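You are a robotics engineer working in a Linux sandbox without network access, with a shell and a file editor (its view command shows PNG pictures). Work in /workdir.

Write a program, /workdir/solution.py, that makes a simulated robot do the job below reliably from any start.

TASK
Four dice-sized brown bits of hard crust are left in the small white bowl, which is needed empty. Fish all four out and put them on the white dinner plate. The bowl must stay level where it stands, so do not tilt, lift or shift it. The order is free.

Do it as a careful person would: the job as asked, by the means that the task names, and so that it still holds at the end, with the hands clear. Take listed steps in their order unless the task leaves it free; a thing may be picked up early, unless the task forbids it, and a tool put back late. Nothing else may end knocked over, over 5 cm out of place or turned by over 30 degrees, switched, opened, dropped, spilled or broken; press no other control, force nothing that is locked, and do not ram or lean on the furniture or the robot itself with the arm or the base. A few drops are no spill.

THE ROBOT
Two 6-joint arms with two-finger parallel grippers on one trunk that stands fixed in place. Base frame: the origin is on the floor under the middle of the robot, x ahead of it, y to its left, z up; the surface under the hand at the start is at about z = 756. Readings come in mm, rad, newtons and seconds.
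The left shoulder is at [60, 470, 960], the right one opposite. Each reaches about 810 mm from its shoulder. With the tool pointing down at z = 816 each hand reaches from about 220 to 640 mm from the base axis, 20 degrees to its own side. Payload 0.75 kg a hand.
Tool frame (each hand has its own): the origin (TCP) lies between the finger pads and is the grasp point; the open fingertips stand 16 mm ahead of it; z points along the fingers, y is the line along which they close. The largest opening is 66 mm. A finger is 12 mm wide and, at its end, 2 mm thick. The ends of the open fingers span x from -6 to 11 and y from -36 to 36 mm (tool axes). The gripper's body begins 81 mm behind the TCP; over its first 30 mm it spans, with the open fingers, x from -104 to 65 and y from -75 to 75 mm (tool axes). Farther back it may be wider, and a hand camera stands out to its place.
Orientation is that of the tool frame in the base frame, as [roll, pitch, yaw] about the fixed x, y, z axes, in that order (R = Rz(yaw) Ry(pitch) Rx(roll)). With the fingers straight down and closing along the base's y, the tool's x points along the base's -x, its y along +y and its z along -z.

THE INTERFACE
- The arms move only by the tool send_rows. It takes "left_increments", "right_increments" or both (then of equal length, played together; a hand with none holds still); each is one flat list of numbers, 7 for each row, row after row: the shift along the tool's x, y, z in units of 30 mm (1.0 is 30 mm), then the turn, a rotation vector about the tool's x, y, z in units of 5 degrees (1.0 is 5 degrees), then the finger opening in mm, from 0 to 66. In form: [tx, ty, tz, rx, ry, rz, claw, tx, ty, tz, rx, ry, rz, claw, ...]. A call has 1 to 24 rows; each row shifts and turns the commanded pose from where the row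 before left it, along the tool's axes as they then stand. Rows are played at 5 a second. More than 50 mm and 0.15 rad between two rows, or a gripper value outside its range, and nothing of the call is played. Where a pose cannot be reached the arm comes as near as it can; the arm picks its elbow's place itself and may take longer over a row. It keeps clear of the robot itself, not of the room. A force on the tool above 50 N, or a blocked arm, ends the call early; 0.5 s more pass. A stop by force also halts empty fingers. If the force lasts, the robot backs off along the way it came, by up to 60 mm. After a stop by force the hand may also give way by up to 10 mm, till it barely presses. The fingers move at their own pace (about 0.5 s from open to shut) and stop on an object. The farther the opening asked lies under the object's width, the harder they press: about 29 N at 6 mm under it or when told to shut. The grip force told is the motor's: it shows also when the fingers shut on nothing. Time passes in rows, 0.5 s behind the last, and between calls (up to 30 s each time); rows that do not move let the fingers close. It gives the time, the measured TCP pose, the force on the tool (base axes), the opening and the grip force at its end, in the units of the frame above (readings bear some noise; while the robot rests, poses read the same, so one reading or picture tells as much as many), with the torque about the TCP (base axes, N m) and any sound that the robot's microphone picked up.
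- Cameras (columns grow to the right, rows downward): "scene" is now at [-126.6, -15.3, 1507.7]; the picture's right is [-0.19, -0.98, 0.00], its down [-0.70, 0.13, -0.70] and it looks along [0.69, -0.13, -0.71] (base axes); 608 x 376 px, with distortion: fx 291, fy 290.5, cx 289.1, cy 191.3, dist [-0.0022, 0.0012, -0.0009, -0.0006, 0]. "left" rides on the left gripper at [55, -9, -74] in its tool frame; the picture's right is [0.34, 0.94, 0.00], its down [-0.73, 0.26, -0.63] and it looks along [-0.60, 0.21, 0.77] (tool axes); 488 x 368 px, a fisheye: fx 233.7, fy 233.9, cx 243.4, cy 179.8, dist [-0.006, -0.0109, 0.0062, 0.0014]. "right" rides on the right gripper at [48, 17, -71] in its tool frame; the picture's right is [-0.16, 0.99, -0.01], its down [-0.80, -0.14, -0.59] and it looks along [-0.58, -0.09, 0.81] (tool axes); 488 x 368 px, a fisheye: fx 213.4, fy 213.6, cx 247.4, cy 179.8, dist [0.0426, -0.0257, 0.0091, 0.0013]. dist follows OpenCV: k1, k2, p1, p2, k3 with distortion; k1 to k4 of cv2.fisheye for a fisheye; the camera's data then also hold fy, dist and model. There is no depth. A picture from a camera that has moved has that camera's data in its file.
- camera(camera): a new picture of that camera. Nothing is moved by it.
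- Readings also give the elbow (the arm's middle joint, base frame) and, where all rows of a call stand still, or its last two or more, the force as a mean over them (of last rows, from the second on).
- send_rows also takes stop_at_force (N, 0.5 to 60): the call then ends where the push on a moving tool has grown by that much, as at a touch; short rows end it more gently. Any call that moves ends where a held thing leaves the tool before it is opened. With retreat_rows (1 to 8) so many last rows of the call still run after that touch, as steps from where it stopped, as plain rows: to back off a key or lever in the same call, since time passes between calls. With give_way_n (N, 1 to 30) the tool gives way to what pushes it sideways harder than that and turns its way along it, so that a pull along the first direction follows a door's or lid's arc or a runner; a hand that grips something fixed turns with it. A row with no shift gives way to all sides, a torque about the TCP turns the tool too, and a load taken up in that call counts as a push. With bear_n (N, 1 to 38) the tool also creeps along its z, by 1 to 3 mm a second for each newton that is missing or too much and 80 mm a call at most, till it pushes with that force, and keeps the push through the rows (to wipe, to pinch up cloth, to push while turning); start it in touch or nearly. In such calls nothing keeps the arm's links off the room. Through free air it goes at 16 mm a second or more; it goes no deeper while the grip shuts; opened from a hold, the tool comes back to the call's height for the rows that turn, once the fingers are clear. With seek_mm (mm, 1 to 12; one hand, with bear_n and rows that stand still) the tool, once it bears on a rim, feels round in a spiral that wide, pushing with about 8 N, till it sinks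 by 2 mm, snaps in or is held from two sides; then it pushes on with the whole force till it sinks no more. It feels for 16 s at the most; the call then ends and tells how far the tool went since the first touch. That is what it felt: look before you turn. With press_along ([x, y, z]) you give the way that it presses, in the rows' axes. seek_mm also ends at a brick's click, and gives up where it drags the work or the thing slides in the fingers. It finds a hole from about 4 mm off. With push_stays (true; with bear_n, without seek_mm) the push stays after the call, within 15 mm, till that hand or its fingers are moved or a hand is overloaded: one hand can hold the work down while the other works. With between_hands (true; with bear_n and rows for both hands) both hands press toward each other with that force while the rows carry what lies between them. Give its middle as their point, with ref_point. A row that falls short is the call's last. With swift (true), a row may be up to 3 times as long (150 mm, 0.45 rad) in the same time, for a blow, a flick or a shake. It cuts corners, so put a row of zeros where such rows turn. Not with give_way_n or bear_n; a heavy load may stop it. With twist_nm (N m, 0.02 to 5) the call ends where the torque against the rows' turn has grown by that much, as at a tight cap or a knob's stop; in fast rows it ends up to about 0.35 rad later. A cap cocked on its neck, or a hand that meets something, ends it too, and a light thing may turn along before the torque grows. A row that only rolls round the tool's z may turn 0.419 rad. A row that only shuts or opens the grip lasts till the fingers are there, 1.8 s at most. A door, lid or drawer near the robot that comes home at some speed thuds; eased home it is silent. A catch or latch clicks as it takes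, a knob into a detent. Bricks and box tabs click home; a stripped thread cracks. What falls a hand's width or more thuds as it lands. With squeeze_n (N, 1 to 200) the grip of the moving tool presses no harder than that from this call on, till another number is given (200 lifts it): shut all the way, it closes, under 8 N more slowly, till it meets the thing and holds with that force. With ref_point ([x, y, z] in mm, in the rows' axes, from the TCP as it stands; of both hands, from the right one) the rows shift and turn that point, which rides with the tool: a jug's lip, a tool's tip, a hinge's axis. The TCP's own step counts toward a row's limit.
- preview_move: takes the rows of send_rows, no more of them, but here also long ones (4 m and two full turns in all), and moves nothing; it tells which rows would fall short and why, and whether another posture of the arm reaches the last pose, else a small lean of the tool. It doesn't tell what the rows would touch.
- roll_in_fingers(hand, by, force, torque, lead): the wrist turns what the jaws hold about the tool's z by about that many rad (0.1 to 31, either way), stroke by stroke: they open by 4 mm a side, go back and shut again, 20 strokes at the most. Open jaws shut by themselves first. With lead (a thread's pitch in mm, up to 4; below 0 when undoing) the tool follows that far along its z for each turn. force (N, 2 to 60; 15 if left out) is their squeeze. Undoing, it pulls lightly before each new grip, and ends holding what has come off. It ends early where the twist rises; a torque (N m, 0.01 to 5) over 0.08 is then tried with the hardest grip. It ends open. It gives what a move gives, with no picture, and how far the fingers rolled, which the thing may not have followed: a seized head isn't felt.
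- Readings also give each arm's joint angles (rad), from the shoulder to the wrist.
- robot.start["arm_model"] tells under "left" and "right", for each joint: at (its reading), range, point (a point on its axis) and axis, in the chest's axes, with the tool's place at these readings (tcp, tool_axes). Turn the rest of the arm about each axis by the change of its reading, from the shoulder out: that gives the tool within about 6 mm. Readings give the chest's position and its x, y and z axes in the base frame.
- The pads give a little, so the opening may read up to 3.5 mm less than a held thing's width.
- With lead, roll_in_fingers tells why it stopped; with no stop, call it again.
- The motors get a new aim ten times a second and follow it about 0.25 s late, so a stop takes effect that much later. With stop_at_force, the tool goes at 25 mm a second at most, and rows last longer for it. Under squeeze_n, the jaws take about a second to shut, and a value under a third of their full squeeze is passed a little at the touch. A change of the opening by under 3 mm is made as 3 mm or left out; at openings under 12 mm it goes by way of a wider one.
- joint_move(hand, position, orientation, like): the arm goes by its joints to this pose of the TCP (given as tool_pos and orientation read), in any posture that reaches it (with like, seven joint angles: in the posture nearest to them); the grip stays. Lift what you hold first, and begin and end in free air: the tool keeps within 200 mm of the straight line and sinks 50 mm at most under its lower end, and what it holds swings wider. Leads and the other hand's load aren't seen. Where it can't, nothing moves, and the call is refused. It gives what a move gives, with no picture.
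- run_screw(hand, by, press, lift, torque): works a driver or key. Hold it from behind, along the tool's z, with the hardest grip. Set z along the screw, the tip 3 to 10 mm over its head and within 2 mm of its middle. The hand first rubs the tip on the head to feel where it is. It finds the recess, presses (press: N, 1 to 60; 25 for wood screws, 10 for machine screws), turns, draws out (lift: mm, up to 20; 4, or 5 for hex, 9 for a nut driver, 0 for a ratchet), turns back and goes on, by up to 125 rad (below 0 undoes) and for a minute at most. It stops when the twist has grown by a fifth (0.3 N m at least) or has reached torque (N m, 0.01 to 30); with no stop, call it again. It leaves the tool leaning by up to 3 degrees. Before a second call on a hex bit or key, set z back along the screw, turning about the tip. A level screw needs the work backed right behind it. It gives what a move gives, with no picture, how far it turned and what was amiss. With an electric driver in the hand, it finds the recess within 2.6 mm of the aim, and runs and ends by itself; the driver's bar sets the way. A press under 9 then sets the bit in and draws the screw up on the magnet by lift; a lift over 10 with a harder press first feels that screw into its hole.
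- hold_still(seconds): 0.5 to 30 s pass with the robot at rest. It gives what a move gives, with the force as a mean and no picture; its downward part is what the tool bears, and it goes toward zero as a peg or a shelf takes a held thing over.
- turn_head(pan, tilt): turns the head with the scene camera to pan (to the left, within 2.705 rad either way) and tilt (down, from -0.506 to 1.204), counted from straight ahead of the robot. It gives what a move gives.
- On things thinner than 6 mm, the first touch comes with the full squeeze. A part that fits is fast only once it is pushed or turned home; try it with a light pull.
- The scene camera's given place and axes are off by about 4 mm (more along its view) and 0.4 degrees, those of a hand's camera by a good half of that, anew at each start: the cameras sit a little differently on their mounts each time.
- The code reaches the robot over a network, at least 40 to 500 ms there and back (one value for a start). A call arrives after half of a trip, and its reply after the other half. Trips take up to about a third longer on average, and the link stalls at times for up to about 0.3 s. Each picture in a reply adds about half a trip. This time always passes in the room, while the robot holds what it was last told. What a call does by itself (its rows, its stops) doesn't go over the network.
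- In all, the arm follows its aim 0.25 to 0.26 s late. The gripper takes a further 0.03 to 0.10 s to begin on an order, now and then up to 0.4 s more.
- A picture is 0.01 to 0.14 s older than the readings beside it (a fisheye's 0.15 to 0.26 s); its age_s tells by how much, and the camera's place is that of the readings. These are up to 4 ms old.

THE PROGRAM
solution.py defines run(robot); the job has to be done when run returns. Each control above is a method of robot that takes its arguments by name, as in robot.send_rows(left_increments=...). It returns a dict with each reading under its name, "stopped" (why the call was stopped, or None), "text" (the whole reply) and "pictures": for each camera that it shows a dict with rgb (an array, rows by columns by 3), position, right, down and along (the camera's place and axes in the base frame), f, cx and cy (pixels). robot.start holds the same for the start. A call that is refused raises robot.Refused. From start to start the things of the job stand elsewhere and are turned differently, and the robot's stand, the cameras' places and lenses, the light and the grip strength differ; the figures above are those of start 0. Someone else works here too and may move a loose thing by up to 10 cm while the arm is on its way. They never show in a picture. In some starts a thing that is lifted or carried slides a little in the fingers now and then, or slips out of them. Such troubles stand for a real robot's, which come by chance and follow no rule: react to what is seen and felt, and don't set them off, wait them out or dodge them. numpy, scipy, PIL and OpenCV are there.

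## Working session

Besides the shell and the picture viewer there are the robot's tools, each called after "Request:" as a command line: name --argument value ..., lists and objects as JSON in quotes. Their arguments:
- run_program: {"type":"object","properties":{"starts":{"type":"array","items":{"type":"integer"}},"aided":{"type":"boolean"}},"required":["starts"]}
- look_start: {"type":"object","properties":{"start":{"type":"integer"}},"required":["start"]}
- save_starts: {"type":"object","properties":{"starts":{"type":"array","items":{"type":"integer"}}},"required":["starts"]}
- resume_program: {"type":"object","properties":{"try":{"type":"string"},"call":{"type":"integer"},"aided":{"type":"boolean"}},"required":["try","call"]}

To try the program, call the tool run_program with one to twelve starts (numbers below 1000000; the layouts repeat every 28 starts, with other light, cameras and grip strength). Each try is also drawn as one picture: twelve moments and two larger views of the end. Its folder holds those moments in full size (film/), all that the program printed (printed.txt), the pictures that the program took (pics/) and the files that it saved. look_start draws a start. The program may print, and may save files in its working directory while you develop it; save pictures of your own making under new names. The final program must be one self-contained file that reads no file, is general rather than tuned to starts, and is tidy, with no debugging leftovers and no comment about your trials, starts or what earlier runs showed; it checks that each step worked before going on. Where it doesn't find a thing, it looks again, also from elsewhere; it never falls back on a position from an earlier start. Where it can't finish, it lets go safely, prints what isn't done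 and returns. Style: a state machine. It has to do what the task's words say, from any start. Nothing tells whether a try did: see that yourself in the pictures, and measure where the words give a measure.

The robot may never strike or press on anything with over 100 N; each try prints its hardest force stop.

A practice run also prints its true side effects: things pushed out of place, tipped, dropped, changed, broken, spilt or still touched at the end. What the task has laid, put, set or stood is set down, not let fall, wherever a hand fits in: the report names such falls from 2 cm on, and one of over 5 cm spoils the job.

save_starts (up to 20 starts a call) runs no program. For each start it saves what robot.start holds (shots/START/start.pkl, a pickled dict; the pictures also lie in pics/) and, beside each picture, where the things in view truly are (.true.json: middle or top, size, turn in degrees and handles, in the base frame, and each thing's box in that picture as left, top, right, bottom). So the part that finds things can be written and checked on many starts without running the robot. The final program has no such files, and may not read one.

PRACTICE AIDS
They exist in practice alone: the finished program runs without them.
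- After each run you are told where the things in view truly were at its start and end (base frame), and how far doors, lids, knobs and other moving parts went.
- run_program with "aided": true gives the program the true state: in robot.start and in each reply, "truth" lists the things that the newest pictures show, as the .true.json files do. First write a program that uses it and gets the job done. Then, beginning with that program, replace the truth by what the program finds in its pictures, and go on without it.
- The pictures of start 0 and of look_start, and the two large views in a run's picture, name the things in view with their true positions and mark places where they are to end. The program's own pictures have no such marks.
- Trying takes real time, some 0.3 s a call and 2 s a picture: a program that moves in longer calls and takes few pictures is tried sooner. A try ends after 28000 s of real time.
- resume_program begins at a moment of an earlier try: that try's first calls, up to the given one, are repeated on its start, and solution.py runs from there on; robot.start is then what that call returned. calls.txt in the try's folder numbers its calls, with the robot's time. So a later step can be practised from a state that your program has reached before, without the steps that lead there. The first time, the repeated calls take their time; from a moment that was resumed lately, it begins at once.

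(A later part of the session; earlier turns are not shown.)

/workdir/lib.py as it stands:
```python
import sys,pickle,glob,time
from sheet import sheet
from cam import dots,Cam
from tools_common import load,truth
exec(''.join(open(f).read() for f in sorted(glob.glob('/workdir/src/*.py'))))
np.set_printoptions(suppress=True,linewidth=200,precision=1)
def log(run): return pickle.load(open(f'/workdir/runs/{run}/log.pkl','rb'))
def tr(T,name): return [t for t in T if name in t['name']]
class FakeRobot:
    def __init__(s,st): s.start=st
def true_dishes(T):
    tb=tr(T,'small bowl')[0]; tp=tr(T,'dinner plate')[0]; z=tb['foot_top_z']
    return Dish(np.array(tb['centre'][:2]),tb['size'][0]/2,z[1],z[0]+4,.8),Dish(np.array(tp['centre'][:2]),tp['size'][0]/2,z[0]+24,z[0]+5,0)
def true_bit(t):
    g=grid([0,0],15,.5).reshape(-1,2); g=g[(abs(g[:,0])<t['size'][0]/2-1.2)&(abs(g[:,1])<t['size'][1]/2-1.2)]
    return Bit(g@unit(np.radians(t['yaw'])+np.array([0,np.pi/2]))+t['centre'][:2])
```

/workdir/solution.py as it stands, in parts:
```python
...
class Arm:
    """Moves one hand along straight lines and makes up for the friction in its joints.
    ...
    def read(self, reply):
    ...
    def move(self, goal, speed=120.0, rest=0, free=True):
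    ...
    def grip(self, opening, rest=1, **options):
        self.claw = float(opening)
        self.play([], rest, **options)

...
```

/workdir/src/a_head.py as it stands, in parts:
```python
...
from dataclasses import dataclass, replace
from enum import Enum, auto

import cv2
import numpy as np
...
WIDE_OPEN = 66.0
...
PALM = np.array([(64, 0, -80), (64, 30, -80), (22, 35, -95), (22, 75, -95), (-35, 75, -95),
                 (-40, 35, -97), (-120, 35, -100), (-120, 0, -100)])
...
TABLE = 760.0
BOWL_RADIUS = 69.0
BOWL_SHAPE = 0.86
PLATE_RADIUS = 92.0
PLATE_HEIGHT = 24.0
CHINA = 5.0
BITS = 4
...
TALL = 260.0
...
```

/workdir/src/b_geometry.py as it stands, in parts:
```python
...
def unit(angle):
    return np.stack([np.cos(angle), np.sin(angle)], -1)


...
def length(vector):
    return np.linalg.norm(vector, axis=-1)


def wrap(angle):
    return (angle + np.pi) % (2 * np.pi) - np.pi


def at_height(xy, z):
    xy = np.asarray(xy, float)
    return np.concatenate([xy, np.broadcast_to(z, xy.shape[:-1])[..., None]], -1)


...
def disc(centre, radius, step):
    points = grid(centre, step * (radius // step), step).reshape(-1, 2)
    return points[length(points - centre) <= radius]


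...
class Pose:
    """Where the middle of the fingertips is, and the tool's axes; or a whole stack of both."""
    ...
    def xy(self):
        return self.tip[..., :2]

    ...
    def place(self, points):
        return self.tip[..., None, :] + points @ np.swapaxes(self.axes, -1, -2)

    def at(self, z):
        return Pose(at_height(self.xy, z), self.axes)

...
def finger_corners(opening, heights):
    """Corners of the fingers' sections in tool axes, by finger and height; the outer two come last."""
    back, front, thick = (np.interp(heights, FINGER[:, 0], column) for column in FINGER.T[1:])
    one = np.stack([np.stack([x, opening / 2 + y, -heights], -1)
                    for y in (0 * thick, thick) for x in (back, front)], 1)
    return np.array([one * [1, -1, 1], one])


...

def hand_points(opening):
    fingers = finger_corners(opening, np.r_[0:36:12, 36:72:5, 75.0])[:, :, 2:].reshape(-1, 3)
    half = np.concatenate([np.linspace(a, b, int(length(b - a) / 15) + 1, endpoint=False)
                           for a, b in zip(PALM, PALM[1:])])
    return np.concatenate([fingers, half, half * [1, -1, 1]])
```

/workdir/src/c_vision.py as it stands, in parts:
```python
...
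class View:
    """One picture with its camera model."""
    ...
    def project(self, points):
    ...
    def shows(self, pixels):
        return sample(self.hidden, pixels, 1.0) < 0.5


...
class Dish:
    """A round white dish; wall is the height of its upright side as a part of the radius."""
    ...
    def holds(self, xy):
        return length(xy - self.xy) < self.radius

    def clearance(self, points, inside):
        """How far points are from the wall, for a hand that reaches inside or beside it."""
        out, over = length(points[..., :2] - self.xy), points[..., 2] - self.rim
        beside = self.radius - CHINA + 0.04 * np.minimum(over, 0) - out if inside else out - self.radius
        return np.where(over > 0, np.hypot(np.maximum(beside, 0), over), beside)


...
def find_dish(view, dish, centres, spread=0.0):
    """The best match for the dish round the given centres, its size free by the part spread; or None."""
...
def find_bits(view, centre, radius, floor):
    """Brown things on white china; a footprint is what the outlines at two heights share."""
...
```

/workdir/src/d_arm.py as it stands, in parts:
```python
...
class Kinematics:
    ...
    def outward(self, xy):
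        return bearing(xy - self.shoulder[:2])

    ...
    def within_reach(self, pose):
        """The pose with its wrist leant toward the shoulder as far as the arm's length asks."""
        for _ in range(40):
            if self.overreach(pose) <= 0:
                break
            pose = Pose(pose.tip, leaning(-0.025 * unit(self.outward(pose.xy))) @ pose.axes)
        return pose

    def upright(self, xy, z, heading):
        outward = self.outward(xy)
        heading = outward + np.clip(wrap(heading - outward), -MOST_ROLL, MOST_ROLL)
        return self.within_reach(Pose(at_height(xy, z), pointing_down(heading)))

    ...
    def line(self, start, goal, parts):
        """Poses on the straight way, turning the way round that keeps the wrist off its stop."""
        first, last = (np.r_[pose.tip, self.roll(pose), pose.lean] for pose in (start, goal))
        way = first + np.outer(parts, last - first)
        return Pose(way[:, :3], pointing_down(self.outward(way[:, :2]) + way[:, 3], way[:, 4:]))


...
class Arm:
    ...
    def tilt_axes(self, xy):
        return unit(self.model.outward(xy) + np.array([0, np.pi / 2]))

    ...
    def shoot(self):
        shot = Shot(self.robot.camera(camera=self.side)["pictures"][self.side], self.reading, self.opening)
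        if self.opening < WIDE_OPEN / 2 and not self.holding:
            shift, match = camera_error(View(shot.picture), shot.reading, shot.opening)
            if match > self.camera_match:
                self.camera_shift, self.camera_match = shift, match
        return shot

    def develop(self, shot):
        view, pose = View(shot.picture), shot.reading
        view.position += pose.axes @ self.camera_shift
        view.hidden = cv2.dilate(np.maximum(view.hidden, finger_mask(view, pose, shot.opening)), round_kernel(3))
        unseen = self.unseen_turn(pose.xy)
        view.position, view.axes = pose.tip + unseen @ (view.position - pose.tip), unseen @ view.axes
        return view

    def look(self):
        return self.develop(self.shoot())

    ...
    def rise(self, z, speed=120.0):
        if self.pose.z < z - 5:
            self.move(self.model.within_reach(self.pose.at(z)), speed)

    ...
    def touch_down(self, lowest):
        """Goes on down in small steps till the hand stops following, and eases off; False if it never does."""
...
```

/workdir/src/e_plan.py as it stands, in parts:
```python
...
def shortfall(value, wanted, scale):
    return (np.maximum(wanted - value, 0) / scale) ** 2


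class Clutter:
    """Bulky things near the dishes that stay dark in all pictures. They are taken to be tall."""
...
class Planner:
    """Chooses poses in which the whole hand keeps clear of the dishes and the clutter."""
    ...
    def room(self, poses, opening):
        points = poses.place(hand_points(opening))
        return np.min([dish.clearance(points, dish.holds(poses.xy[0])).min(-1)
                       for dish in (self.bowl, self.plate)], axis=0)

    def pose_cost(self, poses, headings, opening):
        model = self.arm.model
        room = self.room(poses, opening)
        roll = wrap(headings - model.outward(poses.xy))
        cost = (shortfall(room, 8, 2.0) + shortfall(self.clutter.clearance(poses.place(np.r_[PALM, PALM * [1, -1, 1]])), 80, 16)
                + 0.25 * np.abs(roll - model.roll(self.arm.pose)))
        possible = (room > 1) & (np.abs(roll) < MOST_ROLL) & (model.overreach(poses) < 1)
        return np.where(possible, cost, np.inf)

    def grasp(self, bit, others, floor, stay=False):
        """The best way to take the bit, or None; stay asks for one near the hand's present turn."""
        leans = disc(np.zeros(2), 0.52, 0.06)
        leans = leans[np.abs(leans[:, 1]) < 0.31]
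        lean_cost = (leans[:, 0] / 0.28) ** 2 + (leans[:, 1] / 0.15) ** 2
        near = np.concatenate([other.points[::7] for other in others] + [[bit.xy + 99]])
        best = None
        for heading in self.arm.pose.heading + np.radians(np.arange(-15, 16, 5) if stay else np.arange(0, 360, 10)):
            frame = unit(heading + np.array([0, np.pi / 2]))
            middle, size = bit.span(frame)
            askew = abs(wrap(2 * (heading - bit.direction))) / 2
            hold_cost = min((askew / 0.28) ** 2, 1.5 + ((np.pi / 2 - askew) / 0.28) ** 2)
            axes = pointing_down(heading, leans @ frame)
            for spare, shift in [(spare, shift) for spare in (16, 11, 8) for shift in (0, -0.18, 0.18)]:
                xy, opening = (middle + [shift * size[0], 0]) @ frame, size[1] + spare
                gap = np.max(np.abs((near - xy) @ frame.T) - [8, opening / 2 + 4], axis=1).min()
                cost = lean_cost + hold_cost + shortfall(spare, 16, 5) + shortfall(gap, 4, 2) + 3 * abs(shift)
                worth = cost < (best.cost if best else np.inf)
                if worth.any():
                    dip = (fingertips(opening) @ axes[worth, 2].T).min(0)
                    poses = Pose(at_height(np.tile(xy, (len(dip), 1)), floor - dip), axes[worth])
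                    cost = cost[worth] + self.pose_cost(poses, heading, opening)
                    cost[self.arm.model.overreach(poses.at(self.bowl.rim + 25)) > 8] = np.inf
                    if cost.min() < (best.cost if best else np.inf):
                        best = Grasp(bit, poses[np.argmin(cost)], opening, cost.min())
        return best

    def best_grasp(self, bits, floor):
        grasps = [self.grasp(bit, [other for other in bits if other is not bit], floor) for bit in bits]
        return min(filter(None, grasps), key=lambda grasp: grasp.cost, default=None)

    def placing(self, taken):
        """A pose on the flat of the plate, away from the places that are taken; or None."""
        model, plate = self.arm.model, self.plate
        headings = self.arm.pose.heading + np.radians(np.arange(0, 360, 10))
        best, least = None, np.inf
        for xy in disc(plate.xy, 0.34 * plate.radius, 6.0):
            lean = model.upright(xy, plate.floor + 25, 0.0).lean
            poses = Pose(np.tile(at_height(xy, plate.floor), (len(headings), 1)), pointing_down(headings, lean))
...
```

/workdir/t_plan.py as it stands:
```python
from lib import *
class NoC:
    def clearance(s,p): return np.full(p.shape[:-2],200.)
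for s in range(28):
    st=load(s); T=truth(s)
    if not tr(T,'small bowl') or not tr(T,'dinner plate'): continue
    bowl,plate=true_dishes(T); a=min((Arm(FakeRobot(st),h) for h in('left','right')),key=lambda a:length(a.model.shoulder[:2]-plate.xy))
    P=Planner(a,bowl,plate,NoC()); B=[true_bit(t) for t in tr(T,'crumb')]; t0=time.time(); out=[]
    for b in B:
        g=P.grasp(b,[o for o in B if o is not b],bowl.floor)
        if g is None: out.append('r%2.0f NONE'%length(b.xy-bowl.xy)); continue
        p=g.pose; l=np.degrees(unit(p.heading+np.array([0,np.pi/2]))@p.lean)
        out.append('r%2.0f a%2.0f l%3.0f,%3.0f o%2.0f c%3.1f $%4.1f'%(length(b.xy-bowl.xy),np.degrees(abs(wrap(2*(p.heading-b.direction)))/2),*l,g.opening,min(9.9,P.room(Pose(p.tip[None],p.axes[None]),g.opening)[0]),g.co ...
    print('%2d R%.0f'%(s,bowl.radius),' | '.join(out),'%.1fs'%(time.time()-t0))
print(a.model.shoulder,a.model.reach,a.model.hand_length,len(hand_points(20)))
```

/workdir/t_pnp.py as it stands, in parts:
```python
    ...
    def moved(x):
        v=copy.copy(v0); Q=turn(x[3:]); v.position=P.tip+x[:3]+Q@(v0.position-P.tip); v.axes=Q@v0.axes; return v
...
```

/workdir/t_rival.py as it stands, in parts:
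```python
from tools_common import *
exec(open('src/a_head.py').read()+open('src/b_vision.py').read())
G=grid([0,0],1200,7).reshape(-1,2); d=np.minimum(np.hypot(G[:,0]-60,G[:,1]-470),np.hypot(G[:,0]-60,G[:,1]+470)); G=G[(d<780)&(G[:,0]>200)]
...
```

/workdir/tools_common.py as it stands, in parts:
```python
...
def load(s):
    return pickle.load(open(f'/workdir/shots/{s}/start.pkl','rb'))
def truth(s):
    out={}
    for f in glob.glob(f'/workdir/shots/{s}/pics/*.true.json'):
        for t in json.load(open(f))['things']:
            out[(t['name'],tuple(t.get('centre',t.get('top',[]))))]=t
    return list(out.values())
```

```bash
cd /workdir && python3 - <<'EOF'
def sub(f,a,b):
    s=open(f).read(); assert s.count(a)==1,(f,a); open(f,'w').write(s.replace(a,b))
sub('src/b_geometry.py','''def hand_points(opening):
    fingers = finger_corners(opening, np.r_[0:36:12, 36:72:5, 75.0])[:, :, 2:].reshape(-1, 3)
    half = np.concatenate([np.linspace(a, b, int(length(b - a) / 15) + 1, endpoint=False)
                           for a, b in zip(PALM, PALM[1:])])
    return np.concatenate([fingers, half, half * [1, -1, 1]])
''','''def finger_edges(opening):
    return finger_corners(opening, np.r_[0:36:12, 36:72:5, 75.0])[:, :, 2:].reshape(-1, 3)


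@cache
def palm_edges():
    half = np.concatenate([np.linspace(a, b, int(length(b - a) / 12) + 1, endpoint=False)
                           for a, b in zip(PALM, PALM[1:])])
    return np.concatenate([half, half * [1, -1, 1]])
''')
sub('src/a_head.py','from enum import Enum, auto\n','from enum import Enum, auto\nfrom functools import cache\n')
sub('src/c_vision.py','''        beside = self.radius - CHINA + 0.04 * np.minimum(over, 0) - out if inside else out - self.radius
        return np.where(over > 0, np.hypot(np.maximum(beside, 0), over), beside)
''','''        beside = np.where(inside, self.radius - CHINA + 0.04 * np.minimum(over, 0) - out, out - self.radius)
        return np.where(over > 0, np.hypot(np.maximum(beside, 0), over), beside).min(-1)
''')
sub('src/e_plan.py','''        points = poses.place(hand_points(opening))
        return np.min([dish.clearance(points, dish.holds(poses.xy[0])).min(-1)
                       for dish in (self.bowl, self.plate)], axis=0)
''','''        fingers, palm = poses.place(finger_edges(opening)), poses.place(palm_edges())
        gaps = [palm[..., 2].min(-1) - self.plate.rim]
        for dish in (self.bowl, self.plate):
            gaps += [dish.clearance(fingers, dish.holds(poses.xy)[..., None]),
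                     dish.clearance(palm, dish.holds(palm[..., :2]))]
        return np.min(gaps, axis=0)

    def headroom(self, poses):
        return self.clutter.clearance(poses.place(palm_edges()[::2]))
''')
sub('src/e_plan.py','shortfall(self.clutter.clearance(poses.place(np.r_[PALM, PALM * [1, -1, 1]])), 80, 16)','shortfall(self.headroom(poses), 80, 16)')
sub('src/e_plan.py','''        return best

    def best_grasp''','''        return best

    def route(self, goal, lowest):
        """Up, across and down to the goal, no higher than the clutter on the way asks."""
        model, start = self.arm.model, self.arm.pose
        wanted = min(self.headroom(start), self.headroom(goal), 65) - 8
        for z in np.linspace(lowest, self.clutter.top, 7):
            ends = [model.within_reach(pose.at(max(z, pose.z))) for pose in (start, goal)]
            if self.headroom(model.line(*ends, np.linspace(0, 1, 30))).min() > wanted:
                break
        return [ends[0]] * int(z > start.z + 8) + [ends[1]] * int(z > goal.z + 8) + [goal]

    def best_grasp''')
EOF
cat > src/f_job.py <<'EOF'


# ---------------------------------------------------------------- the state machine

class State(Enum):
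    LOCATE = auto()
    SURVEY = auto()
    CHECK_BOWL = auto()
    APPROACH = auto()
    ALIGN = auto()
    GRASP = auto()
    CARRY = auto()
    SET_DOWN = auto()
    CHECK_PLATE = auto()
    SEARCH = auto()
    RECOVER = auto()
    GIVE_UP = auto()
    WITHDRAW = auto()
    DONE = auto()


class Job:
    """Each state is the method of that name; it checks its own outcome and returns the next state."""
    MOST_VISITS = 24

    def __init__(self, robot):
        self.robot = robot
        self.arms = [Arm(robot, side) for side in ("left", "right")]
        self.arm = self.arms[0]
        self.bowl = Dish(None, BOWL_RADIUS, TABLE + BOWL_SHAPE * BOWL_RADIUS, TABLE + CHINA, 0.8)
        self.plate = Dish(None, PLATE_RADIUS, TABLE + PLATE_HEIGHT, TABLE + CHINA, 0.0)
        self.scenes = [View(robot.start["pictures"]["scene"])]
        self.planner = self.plan = None
        self.doubt = 6.0
        self.in_bowl, self.on_plate = None, []
        self.visits = Counter()

    def run(self):
        state = State.LOCATE
        while state is not State.DONE:
            self.visits[state] += 1
            if self.visits[state] > self.MOST_VISITS:
                state = State.GIVE_UP
            try:
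                state = getattr(self, state.name.lower())()
            except Interrupted as trouble:
                print(f"{state.name} was interrupted: {trouble}")
                state = {State.GIVE_UP: State.WITHDRAW, State.WITHDRAW: State.DONE}.get(state, State.RECOVER)

    # ------------------------------------------------------------ helpers

    @property
    def table(self):
        return self.bowl.floor - CHINA

    @property
    def low(self):
        """The height at which the fingertips pass just over the bowl."""
        return self.bowl.rim + 22

    @property
    def high(self):
        """The height from which the hand camera takes in a whole dish."""
        return self.table + 165

    def scene(self):
        self.scenes.append(View(self.robot.camera(camera="scene")["pictures"]["scene"]))
        return self.scenes[-1]

    def sight_dishes(self, view):
        """Finds both dishes in a picture of the scene camera."""
        centres = disc(np.zeros(2), 1300, 7.0)
        reach = np.min([length(centres - arm.model.shoulder[:2]) for arm in self.arms], axis=0)
        centres = centres[(reach < 780) & (centres[:, 0] > 150) & view.shows(view.project(at_height(centres, TABLE)))]
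        bowl = find_dish(view, self.bowl, centres, 0.14)
        plate = bowl and find_dish(view, self.plate, centres[length(centres - bowl.xy) > 140], 0.12)
        if plate:
            self.bowl.xy, self.plate.xy = bowl.xy, plate.xy
        return bool(plate)

    def track(self, dish, view, spread=0.0):
        """Finds a dish again in a picture of the hand camera, also where it was moved."""
        found = find_dish(view, dish, disc(dish.xy, 130, 6.0), spread)
        if found:
            dish.xy, dish.radius = found.xy, found.radius
        return bool(found)

    def bits_in(self, dish, view):
        return find_bits(view, dish.xy, 0.92 * dish.radius, dish.floor)

    def park(self, arm):
        side = np.sign(arm.model.shoulder[1])
        arm.rise(TABLE + TALL + 20)
        arm.move(arm.model.upright(arm.model.shoulder[:2] + [230, -120 * side], TABLE + TALL + 25, -0.4 * side))

    def travel(self, goal, lowest, speed=150.0):
        *ways, goal = self.planner.route(goal, lowest)
        for way in ways:
            self.arm.move(way, speed)
        self.arm.move(goal, speed, rest=1)

    def above(self, dish, z):
        heading = self.arm.pose.heading
        return self.arm.model.upright(dish.xy - 15 * unit(heading), z, heading)

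    def feel_floor(self, pose):
        """Comes down to a pose that should rest on a floor; gives how much higher it does, or None."""
        self.arm.move(pose.at(pose.z + self.doubt + 2), 35, rest=1, free=False)
        if not self.arm.touch_down(pose.z - 16):
            return None
        return self.arm.pose.z - pose.z

    def calibrate(self, shots):
        """Finds the hand's tilt and the rim's height at which two shots from different heights agree."""
        for _ in range(4):
            views = [self.arm.develop(shot) for shot in shots]
            far, near = (find_dish(view, self.bowl, disc(self.bowl.xy, 50, 5.0), 0.2) for view in views)
            if not (far and near):
                return False
            over_far, over_near = (view.position[2] - self.bowl.rim for view in views)
            lower = (near.radius - far.radius) / (far.radius / over_far - near.radius / over_near)
            self.arm.tilt += self.arm.tilt_axes(near.xy) @ (far.xy - near.xy) / (over_far - over_near)
            self.bowl.xy, self.bowl.radius = near.xy, near.radius * (1 + lower / over_near)
            self.bowl.rim -= lower
        self.bowl.floor = self.plate.floor = self.bowl.rim - BOWL_SHAPE * self.bowl.radius + CHINA
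        self.plate.rim = self.table + PLATE_HEIGHT
        return length(self.arm.tilt) < 0.25 and abs(self.table - TABLE) < 35

    # ------------------------------------------------------------ states

    def locate(self):
        if self.sight_dishes(self.scene()):
            return State.SURVEY
        for arm in self.arms:
            self.park(arm)
        pan, tilt = self.robot.start["head pan, tilt"]
        for direction in (pan, 0.0, 0.8, -0.8):
            self.robot.turn_head(pan=direction, tilt=tilt)
            if self.sight_dishes(self.scene()):
                return State.SURVEY
        return State.GIVE_UP

    def survey(self):
        arm, idle = sorted(self.arms, key=lambda arm: length(arm.model.shoulder[:2] - self.plate.xy))
        self.arm, top = arm, TABLE + TALL + 10
        self.park(idle)
        self.scene()
        arm.grip(0)
        arm.rise(top)
        arm.move(arm.model.upright(self.bowl.xy, top, arm.model.outward(self.bowl.xy)), rest=1)
        self.scene()
        far = arm.shoot()
        if not self.track(self.bowl, arm.develop(far), 0.2):
            return State.LOCATE
        arm.grip(WIDE_OPEN)
        arm.move(Pose(self.above(self.bowl, self.low + 20).tip, arm.pose.axes), rest=1)
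        self.scene()
        if not self.calibrate([far, arm.shoot()]):
            return State.LOCATE
        self.planner = Planner(arm, self.bowl, self.plate, Clutter(self.scenes, [self.bowl, self.plate], self.table))
        return State.CHECK_BOWL

    def check_bowl(self):
        self.arm.grip(WIDE_OPEN, rest=0)
        self.travel(self.above(self.bowl, self.high), self.low)
        view = self.arm.look()
        if not self.track(self.bowl, view):
            return State.LOCATE
        self.in_bowl = self.bits_in(self.bowl, view)
        if not self.in_bowl:
            return State.CHECK_PLATE
        self.plan = self.planner.best_grasp(self.in_bowl, self.bowl.floor)
        return State.APPROACH if self.plan else State.GIVE_UP

    def approach(self):
        self.travel(self.arm.model.within_reach(self.plan.pose.at(self.low)), self.arm.pose.z - 30)
        view = self.arm.look()
        if not self.track(self.bowl, view):
            return State.CHECK_BOWL
        bits = sorted(self.bits_in(self.bowl, view), key=lambda bit: length(bit.xy - self.plan.bit.xy))
        if not bits or length(bits[0].xy - self.plan.bit.xy) > 16:
            return State.CHECK_BOWL
        plan = self.planner.grasp(bits[0], bits[1:], self.bowl.floor, stay=True)
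        if not plan:
            return State.CHECK_BOWL
        self.plan = plan
        return State.ALIGN

    def align(self):
        arm, plan = self.arm, self.plan
        arm.grip(plan.opening, rest=0)
        arm.move(plan.pose.at(self.low - 10), 50, rest=3)
        arm.move(plan.pose.at(plan.pose.z + 26), 50, rest=1)
        bits = find_bits(arm.look(), plan.bit.xy, 34, self.bowl.floor)
        shift = min((bit.xy - plan.bit.xy for bit in bits), key=length, default=None)
        if shift is None or length(shift) > 7:
            arm.rise(self.low, 60)
            return State.CHECK_BOWL
        plan.pose.tip[:2] += shift
        return State.GRASP

    def grasp(self):
        arm, plan = self.arm, self.plan
        arm.move(plan.pose.at(plan.pose.z + self.doubt + 10), 35)
        higher = self.feel_floor(plan.pose)
        arm.grip(0, rest=4)
        arm.rise(self.low, 50)
        if not arm.holding:
            return State.CHECK_BOWL
        if higher is not None:
            self.bowl.floor += higher
        return State.CARRY

    def carry(self):
        arm = self.arm
        for _ in range(3):
            pose = self.planner.placing([self.plate.xy + place for place in self.on_plate])
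            if pose is None:
                return State.GIVE_UP
            if length(pose.xy - arm.pose.xy) < 15:
                break
            self.travel(arm.model.within_reach(pose.at(self.low)), self.low, 110)
            before = self.plate.xy
            if not self.track(self.plate, arm.look(), 0.1):
                return State.GIVE_UP
            if length(self.plate.xy - before) < 25:
                pose.tip[:2] += self.plate.xy - before
                break
        self.spot = pose
        return State.SET_DOWN if arm.holding else State.CHECK_BOWL

    def set_down(self):
        arm, pose = self.arm, self.spot
        arm.move(pose.at(pose.z + 25), 60, rest=1)
        before = self.plate.xy
        if not self.track(self.plate, arm.look()) or length(self.plate.xy - before) > 12:
            arm.rise(self.low, 60)
            return State.CARRY
        higher = self.feel_floor(pose.at(pose.z + 3))
        if higher is None:
            arm.rise(self.low, 60)
            return State.CARRY
        arm.grip(arm.opening + 11, rest=3)
        arm.rise(self.low, 60)
        return State.CHECK_PLATE

    def check_plate(self):
        self.arm.grip(WIDE_OPEN, rest=0)
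        self.travel(self.above(self.plate, self.high), self.low)
        view = self.arm.look()
        if not self.track(self.plate, view, 0.1):
            return State.LOCATE
        self.on_plate = [bit.xy - self.plate.xy for bit in self.bits_in(self.plate, view)]
        if self.in_bowl:
            return State.CHECK_BOWL
        return State.WITHDRAW if len(self.on_plate) >= BITS else State.SEARCH

    def search(self):
        return State.GIVE_UP

    def recover(self):
        self.arm.rise(max(self.arm.pose.z + 40, self.low + 10), 60)
        if not self.planner:
            return State.LOCATE
        return State.CARRY if self.arm.holding else State.CHECK_BOWL

    def give_up(self):
        print(f"Not done: {len(self.on_plate)} of {BITS} bits are seen on the plate.")
        return State.WITHDRAW

    def withdraw(self):
        self.arm.rise(self.high)
        return State.DONE


def run(robot):
    Job(robot).run()
EOF
cat > dev.py <<'EOF'


# ---- development wrapper
import pickle, time, copy
np.set_printoptions(suppress=True,linewidth=250,precision=1)
class Spy:
    def __init__(s,robot): s.r=robot; s.start=robot.start; s.Refused=robot.Refused; s.last=robot.start; s.LOG=[]; s.state='-'; s.f=open('trace.txt','w'); s.job=None
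    def say(s,*a): print('%6.1f'%s.last['clock'],*a,file=s.f,flush=True)
    def __getattr__(s,n): return getattr(s.r,n)
    def send_rows(s,**k):
        s.last=s.r.send_rows(**k); r=s.last
        extra={k:v for k,v in r.items() if 'sound' in k or 'heard' in k or 'micro' in k}
        if r['stopped'] or extra: s.say('   !!',r['stopped'],extra)
        return r
    def camera(s,camera):
        r=s.r.camera(camera=camera); j=s.job; a=j.arm
        s.LOG.append(dict(tag=s.state,cam=camera,h=a.side,pic=r['pictures'][camera],truth=r.get('truth'),r=s.last,tilt=a.tilt.copy(),shift=a.camera_shift.copy(),bowl=copy.deepcopy(vars(j.bowl)),plate=copy.deepcopy(vars(j.plate))))
        s.say('   pic',len(s.LOG)-1,camera); return r
def run(robot):
    spy=Spy(robot)
    def wrapm(cls,name,after):
        f=getattr(cls,name)
        def g(self,*a,**k):
            out=f(self,*a,**k); after(self,out,*a,**k); return out
        setattr(cls,name,g)
    def P(p): return f'{p.tip} h{np.degrees(p.heading):.0f} l{np.degrees(unit(p.heading+np.array([0,np.pi/2]))@p.lean)}'
    for st in State:
        if hasattr(Job,st.name.lower()):
            def mk(f,st):
                def g(self): spy.state=st.name; spy.say(st.name); return f(self)
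                return g
            setattr(Job,st.name.lower(),mk(getattr(Job,st.name.lower()),st))
    wrapm(Arm,'move',lambda s,o,g,*a,**k: spy.say('   move',P(g),'err',s.pose.tip-g.tip,'F',spy.last[s.side+'_force'],'o',s.opening))
    def pl(s,o,aims,rest=0,**k):
        import sys
        n=sys._getframe(2).f_code.co_name
        if n!='follow' and (len(aims) or rest): spy.say('     ',n,s.reading.tip,spy.last[s.side+'_force'],'o',s.opening,spy.last[s.side+'_grip_force'])
    wrapm(Arm,'play',pl)
    wrapm(Job,'calibrate',lambda s,o,*a: spy.say('   calib',o,np.degrees(s.arm.tilt),s.arm.camera_shift,'%.2f'%s.arm.camera_match,s.bowl.xy,'R %.1f rim %.1f floor %.1f'%(s.bowl.radius,s.bowl.rim,s.bowl.floor)))
    wrapm(Job,'feel_floor',lambda s,o,*a,**k: spy.say('   felt',o and round(o,1)))
    wrapm(Planner,'grasp',lambda s,g,b,*a,**k: spy.say('   plan',b.xy,g and f'{P(g.pose)} o{g.opening:.0f} a{np.degrees(abs(wrap(2*(g.pose.heading-b.direction)))/2):.0f} room {s.room(g.pose,g.opening):.1f} head {s.headroom(g.pose):.0f} ${g.cost:.1f}'))
    G=globals(); fd,fb=find_dish,find_bits
    def fd2(v,d,*a,**k):
        o=fd(v,d,*a,**k); spy.say('   dish',o and f'{o.xy} R{o.radius:.1f} q{o.quality:.2f}'); return o
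    def fb2(*a,**k):
        o=fb(*a,**k); spy.say('   bits',*[f'{b.xy}:{len(b.points)//4}' for b in o]); return o
    G['find_dish'],G['find_bits']=fd2,fb2
    try:
        spy.job=Job(spy); spy.job.run()
        print(' '.join(f'{k.name[:7]}{v}' for k,v in spy.job.visits.items()))
    finally:
        pickle.dump(dict(start=robot.start,log=spy.LOG),open('log.pkl','wb'))
EOF
cat src/*.py dev.py > solution.py && cat > t_scene.py <<'EOF'
from lib import *
for s in range(int(sys.argv[1]),int(sys.argv[2])):
    st=load(s); T=truth(s); j=Job(FakeRobot(st)); t0=time.time(); ok=j.sight_dishes(j.scenes[0])
    print(s,ok,[ok and round(length(d.xy-t['centre'][:2])) for d,n in((j.bowl,'small bowl'),(j.plate,'dinner plate')) for t in tr(T,n)],'%.1fs'%(time.time()-t0),end=' | ')
EOF
python3 t_scene.py 0 40; python3 t_plan.py | sed -n '2,4p;15,17p'
```

```text
0 True [6, 14] 1.6s | 1 True [10, 15] 1.1s | 2 True [7, 10] 1.3s | 3 True [6, 16] 0.8s | 4 True [13, 13] 1.8s | 5 True [8, 7] 1.8s | 6 True [5, 7] 1.6s | 7 True [11, 13] 1.7s | 8 True [1, 3] 1.7s | 9 True [5, 8] 1.3s | 10 True [13, 15] 1.5s | 11 True [5, 7] 1.7s | 12 True [6, 11] 1.5s | 13 True [] 1.5s | 14 True [9, 8] 1.6s | 15 True [9, 13] 1.4s | 16 True [13, 16] 1.4s | 17 True [7, 7] 1.4s | 18 True [6, 7] 1.5s | 19 True [5, 4] 1.5s | 20 True [10, 13] 1.5s | 21 True [3, 6] 1.4s | 22 True [12, 16] 1.5s | 23 True [8, 17] 1.6s | 24 True [13, 14] 1.3s | 25 True [14, 15] 1.6s | 26 True [13, 12] 1.6s | 27 True [4, 5] 1.7s | 28 True [8, 10] 1.7s | 29 True [7, 8] 1.2s | 30 True [5, 5] 1.8s | 31 True [11, 7] 1.0s | 32 True [7, 4] 1.6s | 33 True [7, 7] 1.5s | 34 True [6, 5] 1.6s | 35 True [2, 2] 1.3s | 36 True [10, 10] 1.4s | 37 True [15, 19] 0.9s | 38 True [4, 5] 1.6s | 39 True [6, 7] 1.2s |  1 R67 r33 a 7 l 14, 10 o30 c7.4 $ 3.1 |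 r18 a 5 l  7,  0 o29 c9.6 $ 0.6 | r36 a87 l 21, -3 o34 c8.0 $ 3.9 0.5s
 2 R66 r39 a10 l 21, 14 o30 c7.5 $ 5.2 | r22 a 3 l 10,  3 o28 c8.1 $ 1.1 | r34 a90 l 24,  3 o37 c7.7 $ 4.1 | r30 a 4 l 14, -3 o29 c7.6 $ 1.5 0.8s
 3 R70 r27 a 3 l -0, 14 o28 c9.2 $ 2.6 | r42 a14 l 21,  0 o30 c6.6 $ 4.1 | r38 a 9 l 17, -7 o30 c7.5 $ 2.4 | r22 a 7 l 10, -3 o29 c7.9 $ 0.8 0.6s
15 R65 r39 a12 l 17, 17 o25 c7.9 $ 7.9 | r33 a88 l 24,  3 o36 c7.8 $ 4.5 | r20 a 4 l 10,  0 o30 c7.7 $ 0.9 | r32 a89 l 21, -7 o35 c8.2 $ 3.8 1.6s
16 R68 r37 a12 l 17, 14 o29 c6.4 $ 5.5 | r38 a13 l 21, 10 o30 c7.8 $ 4.4 | r35 a11 l 14, -7 o32 c7.7 $ 2.8 | r25 a 2 l 10, -7 o27 c9.0 $ 1.2 1.1s
17 R68 r33 a 6 l  3, 17 o28 c7.2 $ 4.6 | r24 a 3 l -0,-10 o28 c7.0 $ 1.9 | r42 a73 l 24, 10 o41 c7.0 $ 7.3 | r32 a87 l 14, -7 o33 c7.1 $ 3.2 1.2sTraceback (most recent call last):
  File "/workdir/t_plan.py", line 15, in <module>
    print(a.model.shoulder,a.model.reach,a.model.hand_length,len(hand_points(20)))
                                                                 ^^^^^^^^^^^
NameError: name 'hand_points' is not defined
```

Request:
run_program --starts '[0]' --aided true

```text
start 0: the program ran to its end; ended at 259 s after 192 calls; force stops 0; side effects: none; picture: runs/008_start0/film.png
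truly, at the start (base frame, mm): crumb of crust middle [342.0, -6.0, 764.0], turned -128.0 degrees; dinner plate middle [557.0, 164.0, 768.0], turned 92.0 degrees; crumb of crust middle [345.0, 18.0, 765.0], turned 178.0 degrees; crumb of crust middle [301.0, -8.0, 764.0], turned -178.0 degrees; crumb of crust middle [305.0, 31.0, 764.0], turned -99.0 degrees; small bowl middle [323.0, 13.0, 787.0], turned 81.0 degrees; nail polish cap middle [476.0, -203.0, 813.0], turned -133.0 degrees; badge press lever middle [571.0, -17.0, 873.0], turned to -0.0 degrees (shut 0.0, open 21.0); nail polish bottle middle [476.0, -203.0, 779.0], turned -133.0 degrees; badge blank middle [520.0, -137.0, 761.0], turned -16.0 degrees; gel polish cap middle [585.0, -186.0, 813.0], turned -80.0 degrees; gel polish bottle middle [585.0, -186.0, 779.0], turned -80.0 degrees; top coat cap middle [586.0, -264.0, 813.0], turned -53.0 degrees; badge blank middle [597.0, -117.0, 761.0], turned -106.0 degrees; blank coaster middle [413.0, 299.0, 759.0], turned 113.0 degrees; badge press middle [614.0, -17.0, 826.0], turned -90.0 degrees
truly, at the end (base frame, mm): crumb of crust middle [581.0, 171.0, 766.0], turned -102.0 degrees; dinner plate middle [557.0, 164.0, 768.0], turned 92.0 degrees; crumb of crust middle [550.0, 189.0, 766.0], turned -151.0 degrees; crumb of crust middle [529.0, 171.0, 766.0], turned -116.0 degrees; crumb of crust middle [559.0, 149.0, 766.0], turned -33.0 degrees; small bowl middle [324.0, 15.0, 787.0], turned 80.0 degrees; badge press lever middle [571.0, -17.0, 873.0], turned to -0.0 degrees (shut 0.0, open 21.0); heat press start button middle [702.0, 179.0, 773.0], slid to -0.0 (shut 0.0, open 2.0); badge press middle [614.0, -17.0, 826.0], turned -90.0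 degrees; blank coaster middle [413.0, 299.0, 759.0], turned 113.0 degrees; silver ring middle [730.0, 32.0, 760.0], turned -92.0 degrees; gold bangle middle [633.0, 353.0, 761.0], turned -90.0 degrees; heat press platen middle [806.0, 224.0, 815.0], turned to -0.0 degrees (shut 0.0, open 80.0); heat press middle [804.0, 224.0, 786.0], turned -90.0 degrees; glue stick cap middle [552.0, 453.0, 833.0], turned -90.0 degrees; badge blank middle [597.0, -117.0, 761.0], turned -106.0 degrees
truly, parts that move: badge press lever turns from 0 (shut) to 21 (open) degrees: -0 at the start, -0 to -0 on the way, -0 at the end; label maker z key slides from 0 (shut) to 2 (open) mm: -0 at the start, -0 to -0 on the way, -0 at the end; label maker x key slides from 0 (shut) to 2 (open) mm: -0 at the start, -0 to -0 on the way, -0 at the end; label maker c key slides from 0 (shut) to 2 (open) mm: -0 at the start, -0 to -0 on the way, -0 at the end; label maker v key slides from 0 (shut) to 2 (open) mm: -0 at the start, -0 to -0 on the way, -0 at the end; label maker b key slides from 0 (shut) to 2 (open) mm: -0 at the start, -0 to -0 on the way, -0 at the end; label maker a key slides from 0 (shut) to 2 (open) mm: -0 at the start, -0 to -0 on the way, -0 at the end; label maker s key slides from 0 (shut) to 2 (open) mm: -0 at the start, -0 to -0 on the way, -0 at the end
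LOCATE1 SURVEY1 CHECK_B6 APPROAC5 ALIGN5 GRASP5 CARRY9 SET_DOW9 CHECK_P5 WITHDRA1
```

```bash
cd /workdir && head -150 runs/008_start0/trace.txt | sed 's/  */ /g; s/\[ /[/g; s/ \]/]/g' | cut -c1-170
```

```text
 0.0 LOCATE
 0.0 pic 0 scene
 0.0 dish [317.4 14.4] R71.4 q0.94
 0.0 dish [542.6 163.1] R91.0 q0.98
 0.0 SURVEY
 3.0 move [333.9 -108. 1040.] h-0 l[0.5 0.7] err [-0.8 -1.1 0.2] F [-11.6, -15.7, -9.9] o 65.9
 5.9 move [290. -350. 1045.] h23 l[0. 0.] err [-0.9 -1.4 1.7] F [11.7, 7.5, 5.1] o 65.9
 5.9 pic 1 scene
 10.1 grip [305.2 174.2 1065.8] [-4.3, 3.4, -4.6] o 0.0 16.8
 13.3 move [317.4 14.4 1030.] h-61 l[0. 0.] err [1. 0.5 1.9] F [-12.8, 23.7, -11.8] o 0.0
 13.3 pic 2 scene
 13.3 pic 3 left
 13.3 dish [315.8 9.3] R72.9 q1.00
 15.0 grip [318.5 14.1 1026.6] [-9.2, 18.7, -8.9] o 65.9 0.0
 17.5 move [308.4 22.4 861.3] h-61 l[0.6 -0.3] err [-1.2 0.3 3.3] F [1.6, -2.6, 6.2] o 65.9
 17.5 pic 4 scene
 17.5 pic 5 left
 17.5 dish [315.8 9.3] R72.9 q1.00
 17.5 dish [318.7 13.7] R71.7 q0.94
 17.5 dish [320.2 14.9] R73.8 q1.00
 17.5 dish [321.6 14.6] R73.6 q0.92
 17.5 dish [322.3 14.4] R73.9 q1.00
 17.5 dish [322.6 14.1] R74.1 q0.91
 17.5 dish [322.7 14.1] R73.8 q1.00
 17.5 dish [322.6 14.2] R73.9 q0.91
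 17.5 calib True [0.4 -2.] [0.5 0.3 0.3] 0.98 [322.6 14.2] R 73.8 rim 815.6 floor 757.1
 17.5 CHECK_BOWL
 19.6 move [315.2 27.3 917.1] h-61 l[0. 0.] err [-1.3 1.4 -0.5] F [-0.5, -0.7, -8.1] o 65.9
 19.6 pic 6 left
 19.6 dish [322.4 13.4] R73.8 q0.95
 19.6 bits [299.8 -10.5]:163 [344.1 -3.8]:75 [344.5 20.4]:148 [302.2 30.4]:128
 19.6 plan [299.8 -10.5] [299.8 -10.3 759.2] h19 l[24.1 0.] o29 a8 room 6.8 head 58 $5.1
 19.6 plan [344.1 -3.8] [343.8 -3.7 759.2] h39 l[-6.9 6.9] o21 a8 room 7.6 head 60 $4.2
 19.6 plan [344.5 20.4] [344. 20.5 758.2] h-1 l[-3.4 -3.4] o24 a1 room 6.8 head 65 $2.8
 19.6 plan [302.2 30.4] [302.2 30.2 760.2] h-11 l[24.1 -3.4] o34 a86 room 7.4 head 61 $5.7
 19.6 APPROACH
 24.0 move [344. 20.5 886.6] h-1 l[-3.4 -3.4] err [0.3 3. 0.5] F [-11.1, 17.7, -1.3] o 65.9
 25.2 move [344. 20.5 837.6] h-1 l[-3.4 -3.4] err [0.7 0.5 0.1] F [1.8, -1.4, 5.2] o 65.9
 25.2 pic 7 left
 25.2 dish [321.7 10.6] R73.8 q1.00
 25.2 bits [300.2 -12.6]:163 [343.3 -6.8]:101 [343.4 17.7]:169 [301.3 27.]:142
 25.2 plan [343.4 17.7] [343.2 17.6 758.3] h4 l[-3.4 -3.4] o24 a1 room 7.5 head 64 $2.4
 25.2 ALIGN
 27.2 move [343.2 17.6 827.6] h4 l[-3.4 -3.4] err [-1.9 1. -0.6] F [-9.3, 15.9, 0.9] o 37.8
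 29.0 move [343.2 17.6 784.3] h4 l[-3.4 -3.4] err [-0.5 0.7 -0.2] F [-4.2, 6.7, 4.3] o 26.1
 29.0 pic 8 left
 29.0 bits [344. -5.9]:117 [344.1 18.6]:187
 29.0 GRASP
 30.3 move [343.9 18.4 774.3] h4 l[-3.4 -3.4] err [1.5 1.3 -0.] F [-5.4, 6.1, 3.7] o 26.1
 31.5 move [343.9 18.4 766.3] h4 l[-3.4 -3.4] err [-0.8 -0.9 -0.] F [3.5, -5.0, 3.2] o 26.1
 32.5 aim_at [342.6 17.6 764.9] [-3.7, 5.9, 4.9] o 26.1 0.0
 33.6 aim_at [343.1 17. 763.2] [0.4, 0.2, 5.7] o 26.1 0.0
 34.6 aim_at [343.1 17.4 761.3] [-4.4, 8.3, 6.8] o 25.7 0.1
 35.6 aim_at [343.3 16.8 761.2] [-4.0, 6.9, 7.5] o 25.7 0.1
 36.6 aim_at [343.8 16. 761.3] [-3.8, 4.8, 8.5] o 25.7 0.1
 37.7 aim_at [342.3 18.1 761.4] [-8.0, 13.7, 2.0] o 26.1 0.2
 37.7 felt 3.2
 39.9 grip [342.8 17.5 763.5] [-1.1, 2.6, 2.8] o 9.0 17.8
 42.2 move [342.8 17.5 837.6] h4 l[-3.3 -3.6] err [0.4 -0.4 0.2] F [0.2, 0.6, -8.2] o 9.0
 42.2 CARRY
 43.7 move [343.3 17. 924.9] h4 l[-3.4 -3.6] err [-0.7 0.4 2.8] F [-0.5, -0.1, -8.7] o 9.0
 46.7 move [542.6 187.1 924.9] h34 l[0. 0.] err [1.2 -1.6 -1.7] F [-25.4, 14.5, -5.9] o 9.0
 48.6 move [542.6 187.1 837.6] h34 l[0. 0.] err [0.3 -3.7 2.6] F [4.4, -1.4, 4.8] o 9.0
 48.6 pic 9 left
 48.6 dish [558.4 163.9] R93.0 q0.98
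 48.6 SET_DOWN
 50.9 move [558.4 187.9 782.1] h34 l[0. 0.] err [-1.9 -1. -0.7] F [-22.1, 11.3, 3.5] o 9.0
 50.9 pic 10 left
 50.9 dish None
 52.8 move [556.5 186.9 837.6] h34 l[0.3 0.] err [-0.1 1.4 -2.6] F [-0.2, -1.1, -8.6] o 9.0
 52.8 CARRY
 52.8 SET_DOWN
 54.7 move [552.4 187.9 782.1] h34 l[0. 0.] err [1.1 -1.6 1.8] F [4.2, -2.1, 4.6] o 9.0
 54.7 pic 11 left
 54.7 dish None
 56.6 move [553.4 186.3 837.6] h34 l[0.1 0.1] err [0.7 -1. -0.7] F [0.4, 1.2, -8.0] o 9.0
 56.6 CARRY
 56.6 SET_DOWN
 58.5 move [552.4 187.9 782.1] h34 l[0. 0.] err [-0.1 -1.2 0.4] F [2.8, -2.5, 4.3] o 9.0
 58.5 pic 12 left
 58.5 dish None
 60.4 move [552.3 186.8 837.6] h34 l[-0.1 0.2] err [0.1 1.4 -1.1] F [0.6, -0.7, -8.5] o 9.0
 60.4 CARRY
 60.4 SET_DOWN
 62.3 move [552.4 187.9 782.1] h34 l[0. 0.] err [0.6 -0. 0.8] F [3.1, -1.7, 5.7] o 9.0
 62.3 pic 13 left
 62.3 dish None
 64.2 move [553. 187.9 837.6] h34 l[-0. 0.3] err [-0.7 0.1 -0.1] F [0.0, -0.4, -7.3] o 9.0
 64.2 CARRY
 64.2 SET_DOWN
 66.1 move [552.4 187.9 782.1] h34 l[0. 0.] err [-1. 1.5 -1.3] F [-4.9, 4.5, 4.4] o 9.0
 66.1 pic 14 left
 66.1 dish None
 68.0 move [551.4 189.4 837.6] h35 l[0.1 -0.2] err [-0.1 -0. -0.3] F [-0.2, -0.5, -8.0] o 9.0
 68.0 CARRY
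 68.0 SET_DOWN
 69.9 move [552.4 187.9 782.1] h35 l[0. 0.] err [-1.3 -0.2 -0.] F [-9.5, 5.4, 3.1] o 9.0
 69.9 pic 15 left
 69.9 dish [559.5 163.5] R93.0 q0.75
 71.7 move [552.4 187.9 768.1] h35 l[0. 0.] err [-1. -0.1 -0.8] F [-17.6, 8.1, 4.2] o 9.0
 72.8 aim_at [551.7 187.6 766.3] [-19.7, 10.3, 4.9] o 9.0 17.4
 73.8 aim_at [553. 187.3 766.2] [-6.1, 3.1, 7.1] o 9.0 17.0
 74.8 aim_at [550.8 188.3 766.4] [-17.8, 9.2, 0.5] o 9.0 16.9
 74.8 felt 6.3
 76.3 grip [551.4 187.7 766.3] [6.9, -4.6, 1.1] o 20.3 0.0
 78.1 move [551.4 187.7 837.6] h35 l[0.5 -0.2] err [1.1 -0. -0.5] F [-0.4, -1.3, -8.5] o 20.3
 78.1 CHECK_PLATE
 79.3 move [552.5 187.7 924.9] h35 l[-0.1 1.2] err [2.1 -0. 4.3] F [-4.5, 1.2, -5.8] o 65.5
 80.6 move [547.2 154.9 920.3] h35 l[-1.1 2.7] err [2.2 0.1 -5.] F [11.5, -5.3, 5.6] o 65.5
 80.6 pic 16 left
 80.6 dish [557.1 162.2] R92.2 q1.00
 80.6 bits [548.2 187.3]:152
 80.6 CHECK_BOWL
 83.7 move [309.4 2. 920.3] h35 l[0. 0.] err [0. 1.9 -0.9] F [-5.9, 11.3, -0.1] o 65.5
 83.7 pic 17 left
 83.7 dish [320.1 13.] R73.8 q1.00
 83.7 bits [296.8 -11.]:144 [340.3 -5.3]:86 [299.5 28.4]:118
 83.7 plan [296.8 -11.] [297.1 -10.8 764.1] h5 l[24.1 6.9] o28 a5 room 7.1 head 58 $5.2
 83.7 plan [340.3 -5.3] [340.2 -5.1 762.8] h45 l[-0. 10.3] o26 a5 room 8.1 head 60 $3.1
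 83.7 plan [299.5 28.4] [299.4 28.3 763.3] h-5 l[24.1 -3.4] o32 a89 room 7.4 head 61 $5.7
 83.7 APPROACH
 86.8 move [340.2 -5.1 889.4] h45 l[-0. 10.3] err [0.4 0.5 3.] F [10.7, -20.0, -0.7] o 65.5
 88.2 move [340.2 -5.1 837.6] h45 l[-0. 10.3] err [1.5 0.9 0.5] F [1.4, -4.2, 5.6] o 65.5
 88.2 pic 18 left
 88.2 dish [320.5 12.1] R73.8 q0.95
 88.2 bits [297.4 -12.5]:160 [340.7 -6.8]:103 [299.9 26.4]:133
 88.2 plan [340.7 -6.8] [340.6 -6.6 762.9] h45 l[0. 10.3] o27 a5 room 7.8 head 61 $3.0
 88.2 ALIGN
 90.3 move [340.6 -6.6 827.6] h45 l[0. 10.3] err [-0.8 0.3 -1.7] F [-8.0, 13.4, 0.7] o 33.9
 91.9 move [340.6 -6.6 788.9] h45 l[0. 10.3] err [0.8 -0.1 1.2] F [2.0, -3.8, 5.0] o 26.9
 91.9 pic 19 left
 91.9 bits [341.4 -6.1]:111
 91.9 GRASP
 93.2 move [341.3 -5.8 778.9] h45 l[0. 10.3] err [0.6 -0.5 2.2] F [1.2, -3.6, 5.3] o 26.9
 94.4 move [341.3 -5.8 770.9] h45 l[0. 10.3] err [1.1 0.4 1.9] F [0.9, -3.0, 5.6] o 26.9
 95.5 aim_at [342.8 -5.1 769.7] [0.2, -1.6, 5.7] o 26.9 0.1
 96.5 aim_at [342.4 -4.7 767.1] [-1.2, 1.6, 4.4] o 26.9 0.0
 97.5 aim_at [342.9 -4.9 765.9] [-0.3, -0.2, 5.9] o 26.9 0.1
 98.6 aim_at [342.9 -5.1 763.6] [-1.5, 0.7, 5.9] o 26.9 0.2
 99.7 aim_at [343.2 -5.5 763.5] [-2.1, 2.3, 7.2] o 26.9 0.2
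 100.7 aim_at [343.8 -6.3 763.8] [1.2, -4.8, 8.1] o 26.9 0.2
 101.7 aim_at [343. -5.5 763.6] [0.0, -1.0, 2.8] o 26.5 0.1
 101.7 felt 0.7
 104.0 grip [342.7 -4.8 763.6] [3.0, -5.7, 0.7] o 7.8 21.0
 106.2 move [342.7 -4.8 837.6] h45 l[0.2 10.2] err [-1.3 1.7 -2.7] F [0.2, 0.4, -8.9] o 7.8
 106.2 CARRY
 107.9 move [341.4 -3.1 924.9] h45 l[-0. 9.9] err [-0.6 1.1 -0.8] F [0.8, -0.3, -7.9] o 7.8
 111.4 move [581.1 174.2 924.9] h55 l[-0.8 8.6] err [-0.1 -2.6 -0.8] F [-27.1, 13.9, -6.5] o 7.8
 113.0 move [581.1 174.2 837.6] h55 l[-0.3 2.9] err [-1. 0.1 1.1] F [-15.6, 8.7, 2.3] o 7.8
 113.0 pic 20 left
```

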